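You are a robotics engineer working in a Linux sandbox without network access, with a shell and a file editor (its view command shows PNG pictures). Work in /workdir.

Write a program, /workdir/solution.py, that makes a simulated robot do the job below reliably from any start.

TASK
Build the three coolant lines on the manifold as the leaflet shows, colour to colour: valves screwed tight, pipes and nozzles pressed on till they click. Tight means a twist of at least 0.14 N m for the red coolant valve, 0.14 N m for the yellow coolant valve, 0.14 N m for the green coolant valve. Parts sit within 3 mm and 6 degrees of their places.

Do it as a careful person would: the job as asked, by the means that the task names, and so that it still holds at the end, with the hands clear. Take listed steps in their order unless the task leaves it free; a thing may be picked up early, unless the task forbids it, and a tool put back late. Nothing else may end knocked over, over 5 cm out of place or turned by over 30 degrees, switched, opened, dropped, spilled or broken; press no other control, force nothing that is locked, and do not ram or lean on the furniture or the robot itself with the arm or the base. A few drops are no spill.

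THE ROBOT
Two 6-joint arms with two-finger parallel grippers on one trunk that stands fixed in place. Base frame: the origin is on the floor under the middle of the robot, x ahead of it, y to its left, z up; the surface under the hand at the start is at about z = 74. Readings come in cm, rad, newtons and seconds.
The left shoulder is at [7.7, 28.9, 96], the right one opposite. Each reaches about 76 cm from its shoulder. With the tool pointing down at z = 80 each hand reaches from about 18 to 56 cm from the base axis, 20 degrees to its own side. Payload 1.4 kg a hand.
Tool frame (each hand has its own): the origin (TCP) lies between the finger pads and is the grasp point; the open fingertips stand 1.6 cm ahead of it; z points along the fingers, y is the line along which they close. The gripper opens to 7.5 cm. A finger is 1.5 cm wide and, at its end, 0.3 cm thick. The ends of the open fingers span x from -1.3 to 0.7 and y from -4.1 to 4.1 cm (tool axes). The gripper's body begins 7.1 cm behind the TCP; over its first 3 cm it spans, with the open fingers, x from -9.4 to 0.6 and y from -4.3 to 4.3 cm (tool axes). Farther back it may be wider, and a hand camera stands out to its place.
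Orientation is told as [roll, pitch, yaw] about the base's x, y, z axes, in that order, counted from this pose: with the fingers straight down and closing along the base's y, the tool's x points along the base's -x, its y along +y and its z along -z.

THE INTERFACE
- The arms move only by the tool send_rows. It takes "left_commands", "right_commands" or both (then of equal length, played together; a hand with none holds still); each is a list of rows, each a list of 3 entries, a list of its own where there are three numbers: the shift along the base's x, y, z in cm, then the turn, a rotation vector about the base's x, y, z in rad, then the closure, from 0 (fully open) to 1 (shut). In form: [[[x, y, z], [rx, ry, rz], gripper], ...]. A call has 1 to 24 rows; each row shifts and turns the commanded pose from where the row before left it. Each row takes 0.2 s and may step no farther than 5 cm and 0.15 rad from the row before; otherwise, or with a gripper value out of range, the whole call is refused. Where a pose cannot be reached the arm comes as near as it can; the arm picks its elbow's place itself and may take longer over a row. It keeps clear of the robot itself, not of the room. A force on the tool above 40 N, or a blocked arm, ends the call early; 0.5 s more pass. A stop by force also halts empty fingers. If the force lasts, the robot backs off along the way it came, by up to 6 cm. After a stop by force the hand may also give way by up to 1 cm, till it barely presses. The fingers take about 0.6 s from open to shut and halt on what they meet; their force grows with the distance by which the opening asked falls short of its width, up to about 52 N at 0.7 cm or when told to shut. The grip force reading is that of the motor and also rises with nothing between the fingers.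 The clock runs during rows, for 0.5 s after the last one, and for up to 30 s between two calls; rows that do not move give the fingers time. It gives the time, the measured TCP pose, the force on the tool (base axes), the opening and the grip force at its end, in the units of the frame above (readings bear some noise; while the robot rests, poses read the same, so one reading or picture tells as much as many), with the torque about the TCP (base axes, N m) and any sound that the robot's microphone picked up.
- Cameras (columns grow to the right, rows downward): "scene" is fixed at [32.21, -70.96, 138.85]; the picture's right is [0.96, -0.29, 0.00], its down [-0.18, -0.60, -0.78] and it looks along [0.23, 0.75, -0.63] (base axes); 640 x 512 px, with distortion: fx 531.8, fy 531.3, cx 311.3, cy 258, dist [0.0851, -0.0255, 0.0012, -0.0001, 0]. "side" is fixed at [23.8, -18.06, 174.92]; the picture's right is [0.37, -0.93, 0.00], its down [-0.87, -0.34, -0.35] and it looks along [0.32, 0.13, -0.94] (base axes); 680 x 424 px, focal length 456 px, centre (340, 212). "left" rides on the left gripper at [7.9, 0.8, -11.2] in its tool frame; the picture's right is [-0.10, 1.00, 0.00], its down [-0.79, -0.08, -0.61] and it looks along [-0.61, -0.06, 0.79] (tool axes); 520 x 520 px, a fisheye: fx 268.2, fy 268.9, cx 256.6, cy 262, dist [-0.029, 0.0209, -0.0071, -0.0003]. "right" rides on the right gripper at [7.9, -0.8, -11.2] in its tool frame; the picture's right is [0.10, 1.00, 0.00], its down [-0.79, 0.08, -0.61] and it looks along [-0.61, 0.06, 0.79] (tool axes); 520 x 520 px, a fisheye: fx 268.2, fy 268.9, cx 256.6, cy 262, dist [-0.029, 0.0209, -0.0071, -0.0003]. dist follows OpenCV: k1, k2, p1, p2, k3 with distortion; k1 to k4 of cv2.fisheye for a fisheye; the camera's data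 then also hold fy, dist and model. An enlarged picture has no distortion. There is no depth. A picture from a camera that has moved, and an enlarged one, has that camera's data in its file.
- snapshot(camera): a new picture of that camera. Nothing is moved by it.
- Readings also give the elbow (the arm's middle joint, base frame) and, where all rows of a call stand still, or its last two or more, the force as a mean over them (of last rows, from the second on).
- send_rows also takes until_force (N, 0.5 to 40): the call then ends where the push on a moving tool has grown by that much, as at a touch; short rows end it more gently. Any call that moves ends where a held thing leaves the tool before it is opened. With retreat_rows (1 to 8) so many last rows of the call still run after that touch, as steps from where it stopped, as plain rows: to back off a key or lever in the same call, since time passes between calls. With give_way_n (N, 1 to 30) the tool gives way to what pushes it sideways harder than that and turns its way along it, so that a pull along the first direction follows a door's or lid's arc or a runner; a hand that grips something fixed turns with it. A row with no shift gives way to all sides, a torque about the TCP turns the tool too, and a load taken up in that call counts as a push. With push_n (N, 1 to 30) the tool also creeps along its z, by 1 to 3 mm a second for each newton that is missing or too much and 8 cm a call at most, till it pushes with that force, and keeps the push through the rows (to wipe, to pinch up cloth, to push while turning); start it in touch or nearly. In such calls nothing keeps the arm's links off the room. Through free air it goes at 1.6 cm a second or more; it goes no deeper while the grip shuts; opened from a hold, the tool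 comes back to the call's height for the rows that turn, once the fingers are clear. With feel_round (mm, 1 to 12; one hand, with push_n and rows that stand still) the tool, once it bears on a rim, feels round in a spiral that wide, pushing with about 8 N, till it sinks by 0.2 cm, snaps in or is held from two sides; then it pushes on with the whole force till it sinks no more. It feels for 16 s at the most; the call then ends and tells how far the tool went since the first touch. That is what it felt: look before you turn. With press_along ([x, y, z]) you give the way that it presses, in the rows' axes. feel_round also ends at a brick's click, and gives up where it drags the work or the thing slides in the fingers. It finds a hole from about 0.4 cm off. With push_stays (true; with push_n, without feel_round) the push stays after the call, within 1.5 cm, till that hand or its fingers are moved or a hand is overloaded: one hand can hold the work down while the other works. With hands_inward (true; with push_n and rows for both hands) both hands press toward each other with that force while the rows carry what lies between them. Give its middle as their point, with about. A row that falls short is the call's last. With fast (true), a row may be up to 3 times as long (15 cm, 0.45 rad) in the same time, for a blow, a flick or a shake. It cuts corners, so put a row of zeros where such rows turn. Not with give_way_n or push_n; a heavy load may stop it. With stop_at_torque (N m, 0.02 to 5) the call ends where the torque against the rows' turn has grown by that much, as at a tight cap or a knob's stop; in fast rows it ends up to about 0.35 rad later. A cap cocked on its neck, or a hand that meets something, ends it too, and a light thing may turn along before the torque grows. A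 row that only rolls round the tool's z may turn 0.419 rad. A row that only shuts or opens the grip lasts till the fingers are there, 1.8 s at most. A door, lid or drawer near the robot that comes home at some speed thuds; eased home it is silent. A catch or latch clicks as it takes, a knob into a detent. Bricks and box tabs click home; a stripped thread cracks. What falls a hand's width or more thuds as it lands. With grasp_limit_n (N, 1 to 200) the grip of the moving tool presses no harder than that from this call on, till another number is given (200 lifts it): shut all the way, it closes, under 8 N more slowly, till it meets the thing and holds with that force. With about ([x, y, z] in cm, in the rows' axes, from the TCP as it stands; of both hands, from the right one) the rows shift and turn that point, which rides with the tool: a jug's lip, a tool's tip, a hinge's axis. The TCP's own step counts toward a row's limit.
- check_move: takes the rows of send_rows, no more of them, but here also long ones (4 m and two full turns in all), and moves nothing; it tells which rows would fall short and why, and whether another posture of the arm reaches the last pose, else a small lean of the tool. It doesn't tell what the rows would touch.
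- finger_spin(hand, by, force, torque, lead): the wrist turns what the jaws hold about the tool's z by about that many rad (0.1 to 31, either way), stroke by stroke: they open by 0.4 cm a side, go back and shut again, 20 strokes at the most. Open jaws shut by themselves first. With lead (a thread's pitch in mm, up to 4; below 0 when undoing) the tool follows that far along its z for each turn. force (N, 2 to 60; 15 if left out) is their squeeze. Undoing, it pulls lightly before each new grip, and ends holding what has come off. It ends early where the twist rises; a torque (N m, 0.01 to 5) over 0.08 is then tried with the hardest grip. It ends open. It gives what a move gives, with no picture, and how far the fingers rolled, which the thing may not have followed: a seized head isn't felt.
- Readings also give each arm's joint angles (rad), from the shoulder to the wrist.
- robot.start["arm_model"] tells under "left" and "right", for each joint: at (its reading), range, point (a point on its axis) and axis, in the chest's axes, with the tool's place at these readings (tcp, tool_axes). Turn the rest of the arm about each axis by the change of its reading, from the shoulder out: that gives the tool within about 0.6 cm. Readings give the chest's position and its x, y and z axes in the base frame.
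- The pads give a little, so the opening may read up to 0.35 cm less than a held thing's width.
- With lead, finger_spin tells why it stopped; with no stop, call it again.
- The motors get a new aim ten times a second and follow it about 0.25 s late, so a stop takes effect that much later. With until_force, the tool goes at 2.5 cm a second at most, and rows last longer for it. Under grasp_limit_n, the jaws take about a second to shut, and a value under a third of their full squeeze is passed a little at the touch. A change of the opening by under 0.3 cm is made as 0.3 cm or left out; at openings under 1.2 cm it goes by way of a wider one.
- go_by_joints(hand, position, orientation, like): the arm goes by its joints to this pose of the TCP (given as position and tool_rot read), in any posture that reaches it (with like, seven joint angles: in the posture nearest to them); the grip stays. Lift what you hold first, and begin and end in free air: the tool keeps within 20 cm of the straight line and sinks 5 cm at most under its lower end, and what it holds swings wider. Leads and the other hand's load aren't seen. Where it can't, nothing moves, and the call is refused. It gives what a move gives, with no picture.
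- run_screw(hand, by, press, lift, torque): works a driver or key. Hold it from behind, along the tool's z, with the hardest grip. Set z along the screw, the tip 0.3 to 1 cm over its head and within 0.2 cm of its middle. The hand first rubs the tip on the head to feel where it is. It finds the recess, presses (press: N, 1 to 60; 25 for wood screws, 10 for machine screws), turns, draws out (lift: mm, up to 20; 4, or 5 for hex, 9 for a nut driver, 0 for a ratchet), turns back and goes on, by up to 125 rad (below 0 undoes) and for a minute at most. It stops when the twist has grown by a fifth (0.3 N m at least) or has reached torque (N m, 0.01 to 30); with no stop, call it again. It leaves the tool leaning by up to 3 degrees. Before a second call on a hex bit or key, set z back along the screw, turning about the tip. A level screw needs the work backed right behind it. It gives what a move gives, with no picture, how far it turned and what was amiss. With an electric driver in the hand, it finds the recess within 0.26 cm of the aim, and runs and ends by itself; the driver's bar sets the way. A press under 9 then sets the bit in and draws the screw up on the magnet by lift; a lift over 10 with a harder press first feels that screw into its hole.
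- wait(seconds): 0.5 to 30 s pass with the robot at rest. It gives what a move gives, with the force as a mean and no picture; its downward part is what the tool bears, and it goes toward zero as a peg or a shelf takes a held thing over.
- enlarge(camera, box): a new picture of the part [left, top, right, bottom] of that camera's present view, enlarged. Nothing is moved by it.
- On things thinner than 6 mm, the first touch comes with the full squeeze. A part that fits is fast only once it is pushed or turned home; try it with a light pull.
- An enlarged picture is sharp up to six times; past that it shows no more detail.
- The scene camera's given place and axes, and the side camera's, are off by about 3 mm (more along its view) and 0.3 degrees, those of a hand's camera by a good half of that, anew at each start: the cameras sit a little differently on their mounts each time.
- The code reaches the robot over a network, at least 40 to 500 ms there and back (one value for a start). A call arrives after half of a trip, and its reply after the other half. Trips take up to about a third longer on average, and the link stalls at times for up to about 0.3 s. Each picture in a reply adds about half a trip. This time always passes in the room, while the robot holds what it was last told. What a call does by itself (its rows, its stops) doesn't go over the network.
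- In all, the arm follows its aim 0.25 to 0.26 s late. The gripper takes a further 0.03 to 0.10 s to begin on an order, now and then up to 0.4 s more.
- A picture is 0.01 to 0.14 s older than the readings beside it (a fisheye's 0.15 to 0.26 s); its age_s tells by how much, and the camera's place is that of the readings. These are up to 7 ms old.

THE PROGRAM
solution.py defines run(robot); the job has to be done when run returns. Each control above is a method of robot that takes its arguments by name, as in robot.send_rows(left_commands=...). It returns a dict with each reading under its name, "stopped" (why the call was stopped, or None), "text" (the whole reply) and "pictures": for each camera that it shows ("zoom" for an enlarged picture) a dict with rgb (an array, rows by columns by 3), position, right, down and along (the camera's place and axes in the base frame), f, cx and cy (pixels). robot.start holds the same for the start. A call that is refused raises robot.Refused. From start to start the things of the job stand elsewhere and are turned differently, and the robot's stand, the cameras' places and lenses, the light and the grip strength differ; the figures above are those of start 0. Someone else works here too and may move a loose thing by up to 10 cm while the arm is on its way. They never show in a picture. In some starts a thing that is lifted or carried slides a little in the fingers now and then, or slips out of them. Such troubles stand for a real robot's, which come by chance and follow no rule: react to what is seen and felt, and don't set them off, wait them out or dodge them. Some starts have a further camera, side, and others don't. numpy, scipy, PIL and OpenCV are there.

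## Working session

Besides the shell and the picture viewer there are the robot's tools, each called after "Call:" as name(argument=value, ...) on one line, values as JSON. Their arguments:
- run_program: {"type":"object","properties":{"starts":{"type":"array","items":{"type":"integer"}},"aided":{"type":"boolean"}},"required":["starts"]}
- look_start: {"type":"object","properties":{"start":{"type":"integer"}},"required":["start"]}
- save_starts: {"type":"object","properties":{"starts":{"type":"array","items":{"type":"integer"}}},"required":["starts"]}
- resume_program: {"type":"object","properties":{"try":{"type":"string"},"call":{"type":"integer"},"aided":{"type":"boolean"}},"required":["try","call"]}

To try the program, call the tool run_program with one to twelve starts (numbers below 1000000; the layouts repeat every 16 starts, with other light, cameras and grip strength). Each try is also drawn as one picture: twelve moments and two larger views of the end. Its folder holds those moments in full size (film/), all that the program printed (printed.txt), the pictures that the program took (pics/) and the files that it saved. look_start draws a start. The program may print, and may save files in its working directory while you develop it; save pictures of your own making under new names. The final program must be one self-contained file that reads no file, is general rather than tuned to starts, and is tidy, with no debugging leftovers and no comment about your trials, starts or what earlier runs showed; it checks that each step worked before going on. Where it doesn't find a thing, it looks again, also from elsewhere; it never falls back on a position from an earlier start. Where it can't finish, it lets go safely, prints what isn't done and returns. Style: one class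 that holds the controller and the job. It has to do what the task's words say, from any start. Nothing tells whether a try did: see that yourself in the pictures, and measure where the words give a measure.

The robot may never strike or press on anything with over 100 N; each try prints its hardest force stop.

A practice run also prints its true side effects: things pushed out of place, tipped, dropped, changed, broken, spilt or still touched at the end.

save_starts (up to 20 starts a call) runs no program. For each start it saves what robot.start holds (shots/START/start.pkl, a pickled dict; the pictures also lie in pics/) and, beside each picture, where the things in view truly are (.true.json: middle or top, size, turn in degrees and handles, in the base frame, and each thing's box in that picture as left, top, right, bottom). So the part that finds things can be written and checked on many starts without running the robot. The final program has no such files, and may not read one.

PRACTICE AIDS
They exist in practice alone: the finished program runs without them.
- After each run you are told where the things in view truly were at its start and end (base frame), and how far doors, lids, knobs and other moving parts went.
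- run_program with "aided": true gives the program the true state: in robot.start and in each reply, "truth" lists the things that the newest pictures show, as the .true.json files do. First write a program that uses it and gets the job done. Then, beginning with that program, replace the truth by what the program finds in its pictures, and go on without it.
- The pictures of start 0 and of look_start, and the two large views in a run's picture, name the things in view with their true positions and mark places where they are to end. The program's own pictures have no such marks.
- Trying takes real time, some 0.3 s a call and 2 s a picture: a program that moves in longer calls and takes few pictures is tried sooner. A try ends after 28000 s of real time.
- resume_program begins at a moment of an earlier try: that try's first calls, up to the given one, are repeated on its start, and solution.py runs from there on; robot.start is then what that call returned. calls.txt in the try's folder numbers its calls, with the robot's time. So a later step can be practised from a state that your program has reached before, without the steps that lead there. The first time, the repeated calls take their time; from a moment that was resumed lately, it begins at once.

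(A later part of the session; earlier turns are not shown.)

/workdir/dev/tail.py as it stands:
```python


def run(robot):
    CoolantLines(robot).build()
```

Call:
run_program(starts=[3,4,7,8,9,12,13,10,15])

```text
start 3: the program ran to its end; ended at 423 s after 297 calls; force stops 0; side effects: none; picture: runs/030_start3/film.png
truly, at the start (base frame, cm): red coolant valve middle [44.3, -27.6, 75.2], turned -139.0 degrees; short jointed pipe middle [2.7, -53.1, 75.2], turned -112.0 degrees; red needle nozzle middle [48.1, 2.9, 74.9], turned 111.0 degrees; yellow coolant valve middle [58.3, -23.6, 75.2], turned -40.0 degrees; long jointed pipe middle [21.3, -53.0, 81.1], turned -135.0 degrees; yellow wide nozzle middle [42.4, -8.3, 75.1], turned 145.0 degrees; green coolant valve middle [73.6, -37.7, 75.2], turned -85.0 degrees; medium jointed pipe middle [16.6, -57.6, 80.1], turned -135.0 degrees; green shower nozzle middle [35.3, -49.9, 75.4], turned -88.0 degrees; leaflet middle [52.1, -55.4, 87.3], turned -134.0 degrees
truly, at the end (base frame, cm): red coolant valve middle [32.7, 6.5, 75.1], turned 112.0 degrees; short jointed pipe middle [2.7, -53.1, 75.2], turned -112.0 degrees; red needle nozzle middle [42.0, 13.7, 74.9], turned -163.0 degrees; yellow coolant valve middle [44.5, 3.0, 75.2], turned -30.0 degrees; long jointed pipe middle [21.3, -53.0, 81.1], turned -135.0 degrees; yellow wide nozzle middle [42.4, -8.3, 75.1], turned 145.0 degrees; green coolant valve middle [25.8, -71.2, 75.2], turned -74.0 degrees; medium jointed pipe middle [16.6, -57.6, 80.1], turned -135.0 degrees; green shower nozzle middle [29.2, -12.2, 75.3], turned 47.0 degrees
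The green valve: it is no longer where it was seen.
unhandy []

start 4: the program ran to its end; ended at 514 s after 353 calls; force stops 0; side effects: none; picture: runs/030_start4/film.png
truly, at the start (base frame, cm): red coolant valve middle [71.9, 13.1, 75.2], turned 18.0 degrees; short jointed pipe middle [45.0, -58.7, 75.2], turned 107.0 degrees; red needle nozzle middle [64.0, -6.8, 74.9], turned 94.0 degrees; yellow coolant valve middle [43.7, -25.2, 75.2], turned 163.0 degrees; long jointed pipe middle [52.5, -32.4, 81.1], turned -90.0 degrees; yellow wide nozzle middle [55.6, -11.0, 75.1], turned 177.0 degrees; green coolant valve middle [54.9, 32.1, 75.2], turned 31.0 degrees; medium jointed pipe middle [52.5, -39.0, 80.1], turned -90.0 degrees; green shower nozzle middle [43.8, -11.7, 75.4], turned 62.0 degrees
truly, at the end (base frame, cm): red coolant valve middle [41.5, 17.4, 75.2], turned 0.0 degrees; short jointed pipe middle [29.2, 14.3, 75.2], turned -119.0 degrees; red needle nozzle middle [28.7, -12.3, 74.9], turned 60.0 degrees; yellow coolant valve middle [32.4, -39.2, 75.2], turned 26.0 degrees; long jointed pipe middle [52.5, -32.4, 81.1], turned -90.0 degrees; yellow wide nozzle middle [33.9, -27.4, 75.1], turned 159.0 degrees; green coolant valve middle [35.6, 29.5, 75.2], turned 46.0 degrees; medium jointed pipe middle [52.5, -39.0, 80.1], turned -90.0 degrees; green shower nozzle middle [35.3, 2.6, 75.3], turned 64.0 degrees
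unhandy []

start 7: the program ran to its end; ended at 438 s after 360 calls; force stops 0; side effects: none; picture: runs/030_start7/film.png
truly, at the start (base frame, cm): red coolant valve middle [55.0, 7.3, 75.5], turned 74.0 degrees; short jointed pipe middle [47.2, -31.1, 75.6], turned 106.0 degrees; red needle nozzle middle [34.9, 18.5, 74.9], turned -122.0 degrees; yellow coolant valve middle [79.3, 23.5, 75.2], turned -13.0 degrees; long jointed pipe middle [52.5, -27.4, 81.1], turned -90.0 degrees; yellow wide nozzle middle [68.0, 26.2, 75.1], turned -76.0 degrees; green coolant valve middle [68.6, 17.7, 75.2], turned -120.0 degrees; medium jointed pipe middle [52.5, -34.0, 80.1], turned -90.0 degrees; green shower nozzle middle [58.5, 24.9, 75.4], turned -128.0 degrees
truly, at the end (base frame, cm): red coolant valve middle [22.4, -13.3, 75.5], turned -33.0 degrees; short jointed pipe middle [24.7, 2.7, 75.2], turned 52.0 degrees; red needle nozzle middle [34.9, 18.5, 74.9], turned -122.0 degrees; yellow coolant valve middle [42.2, 31.5, 75.2], turned 64.0 degrees; long jointed pipe middle [52.5, -27.4, 81.1], turned -90.0 degrees; yellow wide nozzle middle [34.8, 31.5, 75.1], turned 141.0 degrees; green coolant valve middle [35.0, 0.7, 75.2], turned -135.0 degrees; medium jointed pipe middle [52.5, -34.0, 80.1], turned -90.0 degrees; green shower nozzle middle [32.3, -13.7, 75.4], turned -74.0 degrees
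The red valve: the fingers missed it.
The green valve: it is no longer where it was seen.
The yellow valve: it slipped out of the fingers.
unhandy []

start 8: the program ran to its end; ended at 526 s after 304 calls; force stops 0; side effects: none; picture: runs/030_start8/film.png
truly, at the start (base frame, cm): red coolant valve middle [52.0, 39.1, 75.2], turned 16.0 degrees; short jointed pipe middle [35.8, -29.1, 75.2], turned 104.0 degrees; red needle nozzle middle [45.6, 7.2, 75.2], turned -91.0 degrees; yellow coolant valve middle [35.4, 8.0, 75.2], turned 38.0 degrees; long jointed pipe middle [52.5, -27.4, 81.1], turned -90.0 degrees; yellow wide nozzle middle [57.0, -6.2, 75.1], turned 22.0 degrees; green coolant valve middle [75.9, 16.4, 75.2], turned -11.0 degrees; medium jointed pipe middle [52.5, -34.0, 80.1], turned -90.0 degrees; green shower nozzle middle [60.6, 14.9, 75.4], turned -64.0 degrees
truly, at the end (base frame, cm): red coolant valve middle [52.0, 39.1, 75.2], turned 16.0 degrees; short jointed pipe middle [35.8, -29.1, 75.2], turned 104.0 degrees; red needle nozzle middle [26.2, -48.8, 74.9], turned -77.0 degrees; yellow coolant valve middle [35.4, 8.0, 75.2], turned 38.0 degrees; long jointed pipe middle [52.5, -27.4, 81.1], turned -90.0 degrees; yellow wide nozzle middle [31.2, -13.2, 75.1], turned 133.0 degrees; green coolant valve middle [35.3, 31.8, 75.2], turned 46.0 degrees; medium jointed pipe middle [52.5, -34.0, 80.1], turned -90.0 degrees; green shower nozzle middle [31.4, -3.5, 75.4], turned 142.0 degrees
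The red nozzle: it slipped out of the fingers.
unhandy []

start 9: the program ran to its end; ended at 524 s after 327 calls; force stops 0; side effects: none; picture: runs/030_start9/film.png
truly, at the start (base frame, cm): red coolant valve middle [48.3, 7.5, 75.5], turned -80.0 degrees; short jointed pipe middle [56.1, -38.4, 75.9], turned 4.0 degrees; red needle nozzle middle [59.6, -0.8, 74.9], turned -120.0 degrees; yellow coolant valve middle [44.7, -10.2, 75.2], turned 8.0 degrees; long jointed pipe middle [52.5, -27.4, 81.1], turned -90.0 degrees; yellow wide nozzle middle [69.8, 13.4, 75.1], turned 117.0 degrees; green coolant valve middle [43.9, -5.3, 75.1], turned -146.0 degrees; medium jointed pipe middle [52.5, -34.0, 80.1], turned -90.0 degrees; green shower nozzle middle [78.4, 19.1, 75.4], turned 67.0 degrees
truly, at the end (base frame, cm): red coolant valve middle [35.1, 31.7, 75.2], turned 137.0 degrees; short jointed pipe middle [35.1, -37.0, 75.2], turned 74.0 degrees; red needle nozzle middle [25.9, 16.2, 74.9], turned -26.0 degrees; yellow coolant valve middle [32.5, 7.1, 75.2], turned -15.0 degrees; long jointed pipe middle [52.5, -27.4, 81.1], turned -90.0 degrees; yellow wide nozzle middle [24.9, -8.1, 75.1], turned 0.0 degrees; green coolant valve middle [32.5, -19.8, 75.2], turned 151.0 degrees; medium jointed pipe middle [52.5, -34.0, 80.1], turned -90.0 degrees; green shower nozzle middle [84.3, 17.7, 75.4], turned 180.0 degrees
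The green nozzle: it is no longer where it was seen.
The green nozzle: no hand can get at it.
The green nozzle: no hand can get at it.
unhandy [('green', 'nozzle')]

start 12: the program ran to its end; ended at 473 s after 387 calls; force stops 0; side effects: none; picture: runs/030_start12/film.png
truly, at the start (base frame, cm): red coolant valve middle [47.3, 15.4, 75.5], turned -23.0 degrees; short jointed pipe middle [38.2, -35.5, 75.2], turned 160.0 degrees; red needle nozzle middle [58.9, 36.0, 74.9], turned -19.0 degrees; yellow coolant valve middle [76.2, 13.9, 75.2], turned 80.0 degrees; long jointed pipe middle [52.5, -27.4, 81.1], turned -90.0 degrees; yellow wide nozzle middle [40.0, 29.0, 75.1], turned 119.0 degrees; green coolant valve middle [62.4, 2.2, 75.2], turned 132.0 degrees; medium jointed pipe middle [52.5, -34.0, 80.1], turned -90.0 degrees; green shower nozzle middle [59.1, -15.4, 75.4], turned 14.0 degrees
truly, at the end (base frame, cm): red coolant valve middle [34.7, 1.9, 75.5], turned -44.0 degrees; short jointed pipe middle [32.0, 13.2, 75.2], turned -119.0 degrees; red needle nozzle middle [35.1, -10.1, 74.9], turned 92.0 degrees; yellow coolant valve middle [49.9, 37.2, 75.5], turned 16.0 degrees; long jointed pipe middle [52.5, -27.4, 81.1], turned -90.0 degrees; yellow wide nozzle middle [40.0, 29.0, 75.1], turned 119.0 degrees; green coolant valve middle [39.8, 37.5, 75.1], turned 172.0 degrees; medium jointed pipe middle [52.5, -34.0, 80.1], turned -90.0 degrees; green shower nozzle middle [37.6, -42.4, 75.4], turned -122.0 degrees
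The green nozzle: it slipped out of the fingers.
The yellow valve: it slipped out of the fingers.
unhandy []

start 13: the program ran to its end; ended at 352 s after 226 calls; force stops 1, the hardest at 40 N; side effects: none; picture: runs/030_start13/film.png
truly, at the start (base frame, cm): red coolant valve middle [54.0, 32.6, 75.2], turned -147.0 degrees; short jointed pipe middle [42.9, -44.1, 75.2], turned -52.0 degrees; red needle nozzle middle [58.1, 3.2, 74.9], turned 61.0 degrees; yellow coolant valve middle [77.4, 21.8, 75.2], turned 176.0 degrees; long jointed pipe middle [52.5, -27.4, 81.1], turned -90.0 degrees; yellow wide nozzle middle [32.9, 7.5, 75.1], turned 2.0 degrees; green coolant valve middle [47.7, 22.8, 75.5], turned 169.0 degrees; medium jointed pipe middle [52.5, -34.0, 80.1], turned -90.0 degrees; green shower nozzle middle [61.7, -15.8, 75.4], turned 98.0 degrees
truly, at the end (base frame, cm): red coolant valve middle [54.0, 32.6, 75.2], turned -147.0 degrees; short jointed pipe middle [42.9, -44.1, 75.2], turned -52.0 degrees; red needle nozzle middle [34.9, -19.4, 74.9], turned 82.0 degrees; yellow coolant valve middle [35.0, 31.8, 75.2], turned 135.0 degrees; long jointed pipe middle [52.5, -27.4, 81.1], turned -90.0 degrees; yellow wide nozzle middle [32.9, 7.5, 75.1], turned 2.0 degrees; green coolant valve middle [45.7, 19.0, 75.5], turned -170.0 degrees; medium jointed pipe middle [52.5, -34.0, 80.1], turned -90.0 degrees; green shower nozzle middle [61.7, -15.8, 75.4], turned 98.0 degrees
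The green valve: the fingers missed it.
unhandy []

start 10: the program ran to its end; ended at 505 s after 299 calls; force stops 0; side effects: none; picture: runs/030_start10/film.png
truly, at the start (base frame, cm): red coolant valve middle [43.9, 2.5, 75.1], turned -119.0 degrees; short jointed pipe middle [38.8, -39.7, 75.2], turned -47.0 degrees; red needle nozzle middle [48.0, 22.9, 74.9], turned -127.0 degrees; yellow coolant valve middle [63.4, -16.2, 75.2], turned 160.0 degrees; long jointed pipe middle [52.5, -27.4, 81.1], turned -90.0 degrees; yellow wide nozzle middle [61.5, -1.5, 75.1], turned 100.0 degrees; green coolant valve middle [45.5, 16.6, 75.2], turned 122.0 degrees; medium jointed pipe middle [52.5, -34.0, 80.1], turned -90.0 degrees; green shower nozzle middle [57.2, -8.2, 75.4], turned -115.0 degrees
truly, at the end (base frame, cm): red coolant valve middle [43.9, 2.5, 75.1], turned -119.0 degrees; short jointed pipe middle [38.8, -39.7, 75.2], turned -47.0 degrees; red needle nozzle middle [35.0, 22.6, 74.9], turned -101.0 degrees; yellow coolant valve middle [29.6, -52.5, 75.2], turned -16.0 degrees; long jointed pipe middle [52.5, -27.4, 81.1], turned -90.0 degrees; yellow wide nozzle middle [32.3, 0.7, 75.1], turned -60.0 degrees; green coolant valve middle [26.3, 10.5, 75.2], turned 1.0 degrees; medium jointed pipe middle [52.5, -34.0, 80.1], turned -90.0 degrees; green shower nozzle middle [34.7, -22.3, 75.4], turned 122.0 degrees
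unhandy []

start 15: the program ran to its end; ended at 452 s after 343 calls; force stops 0; side effects: none; picture: runs/030_start15/film.png
truly, at the start (base frame, cm): red coolant valve middle [58.4, -8.5, 75.2], turned -152.0 degrees; short jointed pipe middle [59.2, -28.1, 75.2], turned -94.0 degrees; red needle nozzle middle [57.2, 13.2, 74.9], turned -103.0 degrees; yellow coolant valve middle [46.8, 16.9, 75.2], turned -19.0 degrees; long jointed pipe middle [52.5, -27.4, 81.1], turned -90.0 degrees; yellow wide nozzle middle [45.6, 30.9, 75.1], turned 92.0 degrees; green coolant valve middle [58.3, 24.4, 75.2], turned 165.0 degrees; medium jointed pipe middle [52.5, -34.0, 80.1], turned -90.0 degrees; green shower nozzle middle [56.8, -19.0, 75.3], turned 32.0 degrees
truly, at the end (base frame, cm): red coolant valve middle [37.9, -4.4, 75.2], turned -150.0 degrees; short jointed pipe middle [26.1, 1.3, 75.2], turned -16.0 degrees; red needle nozzle middle [34.6, 22.6, 74.9], turned -110.0 degrees; yellow coolant valve middle [23.2, 14.0, 75.2], turned 45.0 degrees; long jointed pipe middle [52.5, -27.4, 81.1], turned -90.0 degrees; yellow wide nozzle middle [45.6, 30.9, 75.1], turned 92.0 degrees; green coolant valve middle [25.9, -15.9, 75.2], turned 120.0 degrees; medium jointed pipe middle [52.5, -34.0, 80.1], turned -90.0 degrees; green shower nozzle middle [34.8, -37.3, 75.3], turned 76.0 degrees
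unhandy []
```

```bash
cd /workdir; ls; ls dev dev/src; wc -l dev/src/*; cat dev/mk.sh; cat dev/lg.sh; ls runs | tail -20
```

```text
dev
pics
runs
shots
solution.py
start0
dev:
a.png
b.pkl
b.png
bundle.py
cam.py
dbg.py
e1.py
e2.py
e3.py
ed.py
err.py
exp.py
fits.pkl
fix.py
hv.py
kin.py
lg.sh
lib.py
m0.png
m1.png
m2.png
m3.png
mk.sh
mo.py
mont.py
o.py
src
src_old
t1.py
t10.py
t11.py
t12.py
t13.py
t14.py
t15.py
t16.py
t17.py
t2.py
t3.py
t4.py
t5.py
t6.py
t7.py
t8.py
t9.py
tail.py
vat.py
x1.py
x10.py
x11.py
x12.py
x13.py
x2.py
x20.py
x21.py
x22.py
x23.py
x24.py
x3.py
x4.py
x5.py
x6.py
x7.py
x8.py
x9.py
xc.py

dev/src:
a_geo.py
b_models.py
c_vision.py
d_arm.py
e_grips.py
f_job.py
g_job.py
   118 dev/src/a_geo.py
   113 dev/src/b_models.py
   485 dev/src/c_vision.py
   223 dev/src/d_arm.py
    80 dev/src/e_grips.py
   496 dev/src/f_job.py
   487 dev/src/g_job.py
  2002 total
#!/bin/bash
# builds solution.py from src plus the given dev files (none: the production program)
cd /workdir/dev; if [ $# = 0 ]; then cat src/*.py tail.py > ../solution.py; else cat src/*.py dbg.py "$@" > ../solution.py; fi; python3 -m py_compile ../solution.py; rm -rf ../__pycache__
#!/bin/bash
# lg.sh run pattern before after : compact log view
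f=/workdir/runs/$1/log.txt
sed -e "s/\['\(left\|right\|side\|scene\)'[^]]*\]//; s/  */ /g; s/\[ /[/g; s/np.float64//g" $f | if [ -n "$2" ]; then grep -m${5:-1} -B${3:-10} -A${4:-3} -- "$2"; else cat; fi | cut -c1-${W:-190}
026_start2
027_start2
028_start1
028_start13
028_start14
028_start2
028_start3
028_start4
028_start7
028_start9
029_start1
030_start10
030_start12
030_start13
030_start15
030_start3
030_start4
030_start7
030_start8
030_start9
```

```bash
cd /workdir/dev/src; cat a_geo.py b_models.py
```

```text
"""Builds the three coolant lines on the manifold: valves first, then pipes, then nozzles.

Lengths are in cm. Poses are 4x4 matrices in the bench frame: its origin lies on the table under
the middle port, x points to the leaflet, y to the red port and z up. A part's own z runs from its
foot (thread or socket) to its top. A twist is a shift followed by a rotation vector.
"""
from contextlib import contextmanager, suppress
from functools import partial
from itertools import product
from types import SimpleNamespace as Record

import cv2
import numpy as np
from scipy.linalg import block_diag
from scipy.ndimage import distance_transform_edt, gaussian_filter1d
from scipy.spatial.distance import cdist
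from scipy.spatial.transform import Rotation

X, Y, Z = np.eye(3)
DEG = np.pi / 180


# ---------------------------------------------------------------- poses

def turn(vector):
    vector = np.array(vector, float)
    return Rotation.from_rotvec(vector.reshape(-1, 3)).as_matrix().reshape(vector.shape + (3,))


def spin(axis, angle):
    return turn(np.multiply.outer(angle, axis))


def pose(rotation=np.eye(3), place=(0, 0, 0)):
    rotation, place = np.asarray(rotation), np.asarray(place)
    result = np.zeros(np.broadcast_shapes(rotation.shape[:-2], place.shape[:-1]) + (4, 4))
    result[..., :3, :3], result[..., :3, 3], result[..., 3, 3] = rotation, place, 1
    return result


def inverse(frame):
    return np.linalg.inv(frame)


def carry(frame, points):
    """Points given in a frame (or in each of a stack of frames), in the frame's parent."""
    points = np.asarray(points, float)
    shift = frame[..., :3, 3] if points.ndim == 1 else frame[..., None, :3, 3]
    return points @ np.swapaxes(frame[..., :3, :3], -1, -2) + shift


def moved(frame, twist, pivot=None):
    """The frame turned about the pivot (its own origin if none is given) and shifted."""
    rotation, place = turn(twist[..., 3:]), frame[..., :3, 3]
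    if pivot is not None:
        place = pivot + (rotation @ (place - pivot)[..., None])[..., 0]
    return pose(rotation @ frame[..., :3, :3], place + twist[..., :3])


def shifted(frame, shift):
    return pose(frame[..., :3, :3], frame[..., :3, 3] + shift)


def twist_between(start, end):
    rotation = Rotation.from_matrix(end[:3, :3] @ start[:3, :3].T)
    return np.r_[end[:3, 3] - start[:3, 3], rotation.as_rotvec()]


def length(vectors):
    return np.linalg.norm(vectors, axis=-1)


def unit(vectors):
    return vectors / (length(vectors)[..., None] + 1e-12)


def angle_between(a, b):
    return np.arctan2(length(np.cross(a, b)), np.sum(a * b, -1))


def aligning(a, b):
    """The least rotation that takes direction a to direction b."""
    return turn(unit(np.cross(a, b)) * angle_between(a, b)[..., None])


def wrapped(angle):
    return (angle + np.pi) % (2 * np.pi) - np.pi


def circle(radius, height=0.0, count=32):
    angles = np.arange(count) * 2 * np.pi / count + np.pi / 2
    return np.c_[radius * np.cos(angles), radius * np.sin(angles), np.full(count, height)]


def corners(low, high):
    return np.array(list(product(*zip(low, high))), float)


def box_distance(points, low, high):
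    beyond = np.maximum(np.subtract(low, points), points - high)
    return length(np.maximum(beyond, 0)) + np.minimum(beyond.max(-1), 0)


def among(thing, things):
    return int(any(thing is other for other in things))


def longest_run(flags):
    """The indices of the longest unbroken run of true flags round a circle."""
    twice = np.tile(flags, 2)
    runs = np.split(np.arange(len(twice)), np.flatnonzero(np.diff(twice)) + 1)
    return max((run for run in runs if twice[run[0]]), key=len, default=np.zeros(0, int))[:len(flags)] % len(flags)


def ensure(condition, trouble):
    if not condition:
        raise RuntimeError(trouble)


# ---------------------------------------------------------------- the things, as measured

TABLE_HEIGHT = 74.0
TABLE = ((-36, -61, -5), (42.5, 61, 0))
PORT_HEIGHT = 4.2
PORTS = {'red': np.array([0, 7.5, PORT_HEIGHT]), 'yellow': np.array([0, 0, PORT_HEIGHT]),
         'green': np.array([0, -7.5, PORT_HEIGHT])}
BAR = ((-2, -11.25, 0), (2, 11.25, PORT_HEIGHT))
PLATE = ((-3.75, -13, 0), (3.75, 13, 0.7))
BARB = ((2, -4.5, 1.4), (5.2, -2.3, 3.5))
VALVE_RACK = ((-0.85, 16.55, 0), (5.85, 36.45, 1.7))
PIPE_RACK = ((-0.85, -36.45, 0), (5.85, -16.55, 0.7))
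RACK_HOLES = [np.array([2.5, y, 1.7]) for y in (19.9, 26.5, 33.1)]
RACK_PEGS = [np.array([2.5, y, 0.7]) for y in (-19.9, -26.5, -33.1)]
FIXTURES = [BAR, PLATE, BARB, VALVE_RACK, PIPE_RACK]
LEAFLET = np.array([[0, -21, 0], [0, 21, 0], [13.5, 21, 26.5], [13.5, -21, 26.5]])
LEAFLET_DEPTH = 19.3
KINDS = ('valve', 'pipe', 'nozzle')
THREAD_LENGTH = 1.1
THREAD_LEFT = 0.4
SOCKET_DEPTH = 1.3
TWIST = 0.26
SWEEP_OPENING = 5.8
MAP_STEP = 0.04
LEVER = ((-0.2, 1.52, 2.0), (0.2, 2.05, 3.95))


def part_shape(pieces, extras=(), height=1.2, slope=0.0):
    """A part made of convex turned pieces, each a paint and a list of (height, radius). It lies
    with its middle at this height and its axis at this slope. Its map gives the distance from it
    by height and radius."""
    solids = [(paint, np.vstack([circle(r, z) for z, r in outline])) for paint, outline in pieces]
    profile = np.array([point for _, outline in pieces for point in outline])
    z, r = np.mgrid[-4:profile[-1, 0] + 4:MAP_STEP, 0:6:MAP_STEP]
    inside = np.zeros(z.shape, bool)
    for _, outline in pieces:
        inside |= r <= np.interp(z, *np.transpose(outline), left=-1, right=-1)
    distances = (distance_transform_edt(~inside) - distance_transform_edt(inside)) * MAP_STEP
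    heights = np.linspace(0.4, profile[-1, 0] - 0.4, int(profile[-1, 0] / 0.7))
    radii = np.interp(heights, z[:, 0], (inside * r).max(1))
    return Record(solids=solids + list(extras), length=profile[-1, 0], height=height, slope=slope,
                  map=distances, heights=heights, radii=radii)


def ball(top):
    return [(top - drop, np.sqrt(0.82 ** 2 - (drop - 0.65) ** 2))
            for drop in (1.3, 1.1, 0.85, 0.65, 0.45, 0.2, 0)]


def valve_shape():
    pieces = [('own', [(0, 0.55), (0.1, 0.62), (1.1, 0.62)]),
              ('own', [(1.1, 1.18), (4.1, 1.18), (4.25, 1.06)]), ('own', ball(5.6))]
    hexagon = np.vstack([circle(1.385, z, 6) for z in (1.1, 1.8)])
    stem = circle(0.45, 0, 12)[:, [0, 2, 1]] + [0, 0, 2.95]
    return part_shape(pieces, [('own', hexagon), ('black', corners(*LEVER)),
                               ('black', np.vstack([stem + Y, stem + 1.5 * Y]))])


def pipe_shape(beads):
    pieces = [('own', [(0, 1.2), (1.4, 1.2)]), ('grey', [(1.4, 1.2), (2.35, 0.72)])]
    for z in 2.0 * np.arange(1, beads + 1):
        pieces.append(('grey', [(z + 0.35, 1.19), (z + 1.35, 1.19), (z + 2.35, 0.68)]))
    z = 2.0 * beads + 2
    return part_shape(pieces + [('grey', [(z + 0.35, 1.19), (z + 1.35, 1.19)]), ('grey', ball(z + 2.7))])


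def nozzle_shape(waist, tip, height, slope):
    return part_shape([('own', [(0, 1.2), (1.43, 1.2), waist]), ('own', [waist] + tip)], (), height, slope)


# In the order of mounting: the lowest first, so that none stands in the hand's way to the next.
SHAPES = {
    ('red', 'valve'): valve_shape(),
    ('green', 'valve'): valve_shape(),
    ('yellow', 'valve'): valve_shape(),
    ('red', 'pipe'): pipe_shape(2),
    ('green', 'pipe'): pipe_shape(3),
    ('yellow', 'pipe'): pipe_shape(4),
    ('red', 'nozzle'): nozzle_shape((2.7, 0.55), [(5.0, 0.28)], 0.9, -14 * DEG),
    ('green', 'nozzle'): nozzle_shape((2.1, 0.86), [(3.45, 1.5), (3.8, 1.5)], 1.4, 5 * DEG),
    ('yellow', 'nozzle'): nozzle_shape((2.25, 0.9), [(3.4, 0.75)], 1.1, -12 * DEG),
}


def fixture_edges():
    """Points on the edges of the manifold and the racks, with what lies on their inner side."""
    edges = []

    def add(points, inward, face, tone, rim=False):
        for point, way in zip(points, np.broadcast_to(inward, points.shape)):
            edges.append((point, way, face, tone, rim))

    def rectangle(middle, u, v, tone, step, rim):
        for along, out in ((u, v), (u, -v), (v, u), (v, -u)):
            spots = np.linspace(-0.85, 0.85, max(2, round(2 * length(along) / step)))
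            add(middle + out + np.outer(spots, along), -unit(out), unit(np.cross(u, v)), tone, rim)

    for colour, port in PORTS.items():
        add(port + circle(1.28, 0, 24), circle(1, 0, 24), Z, colour)
        add(port + circle(1.78, 0, 24), -circle(1, 0, 24), Z, colour)
        rectangle(np.array([-2, port[1], 3.17]), 0.5 * Z, 1.4 * Y, colour, 0.5, False)
    for (low, high), tone in ((PLATE, 'blue'), (BAR, 'blue'), (VALVE_RACK, 'white'), (PIPE_RACK, 'white')):
        half = np.subtract(high, low) / 2
        rectangle(np.array(high) - half * [1, 1, 0], half[0] * X, half[1] * Y, tone, 1.2, True)
    for hole in RACK_HOLES:
        add(hole + circle(0.72, 0, 12), -circle(1, 0, 12), Z, 'grey')
    points, inward, faces, tones, rims = map(np.array, zip(*edges))
    return Record(points=points, inward=inward, faces=faces, tones=tones, rims=rims, holder=None)


FIXED = fixture_edges()
```

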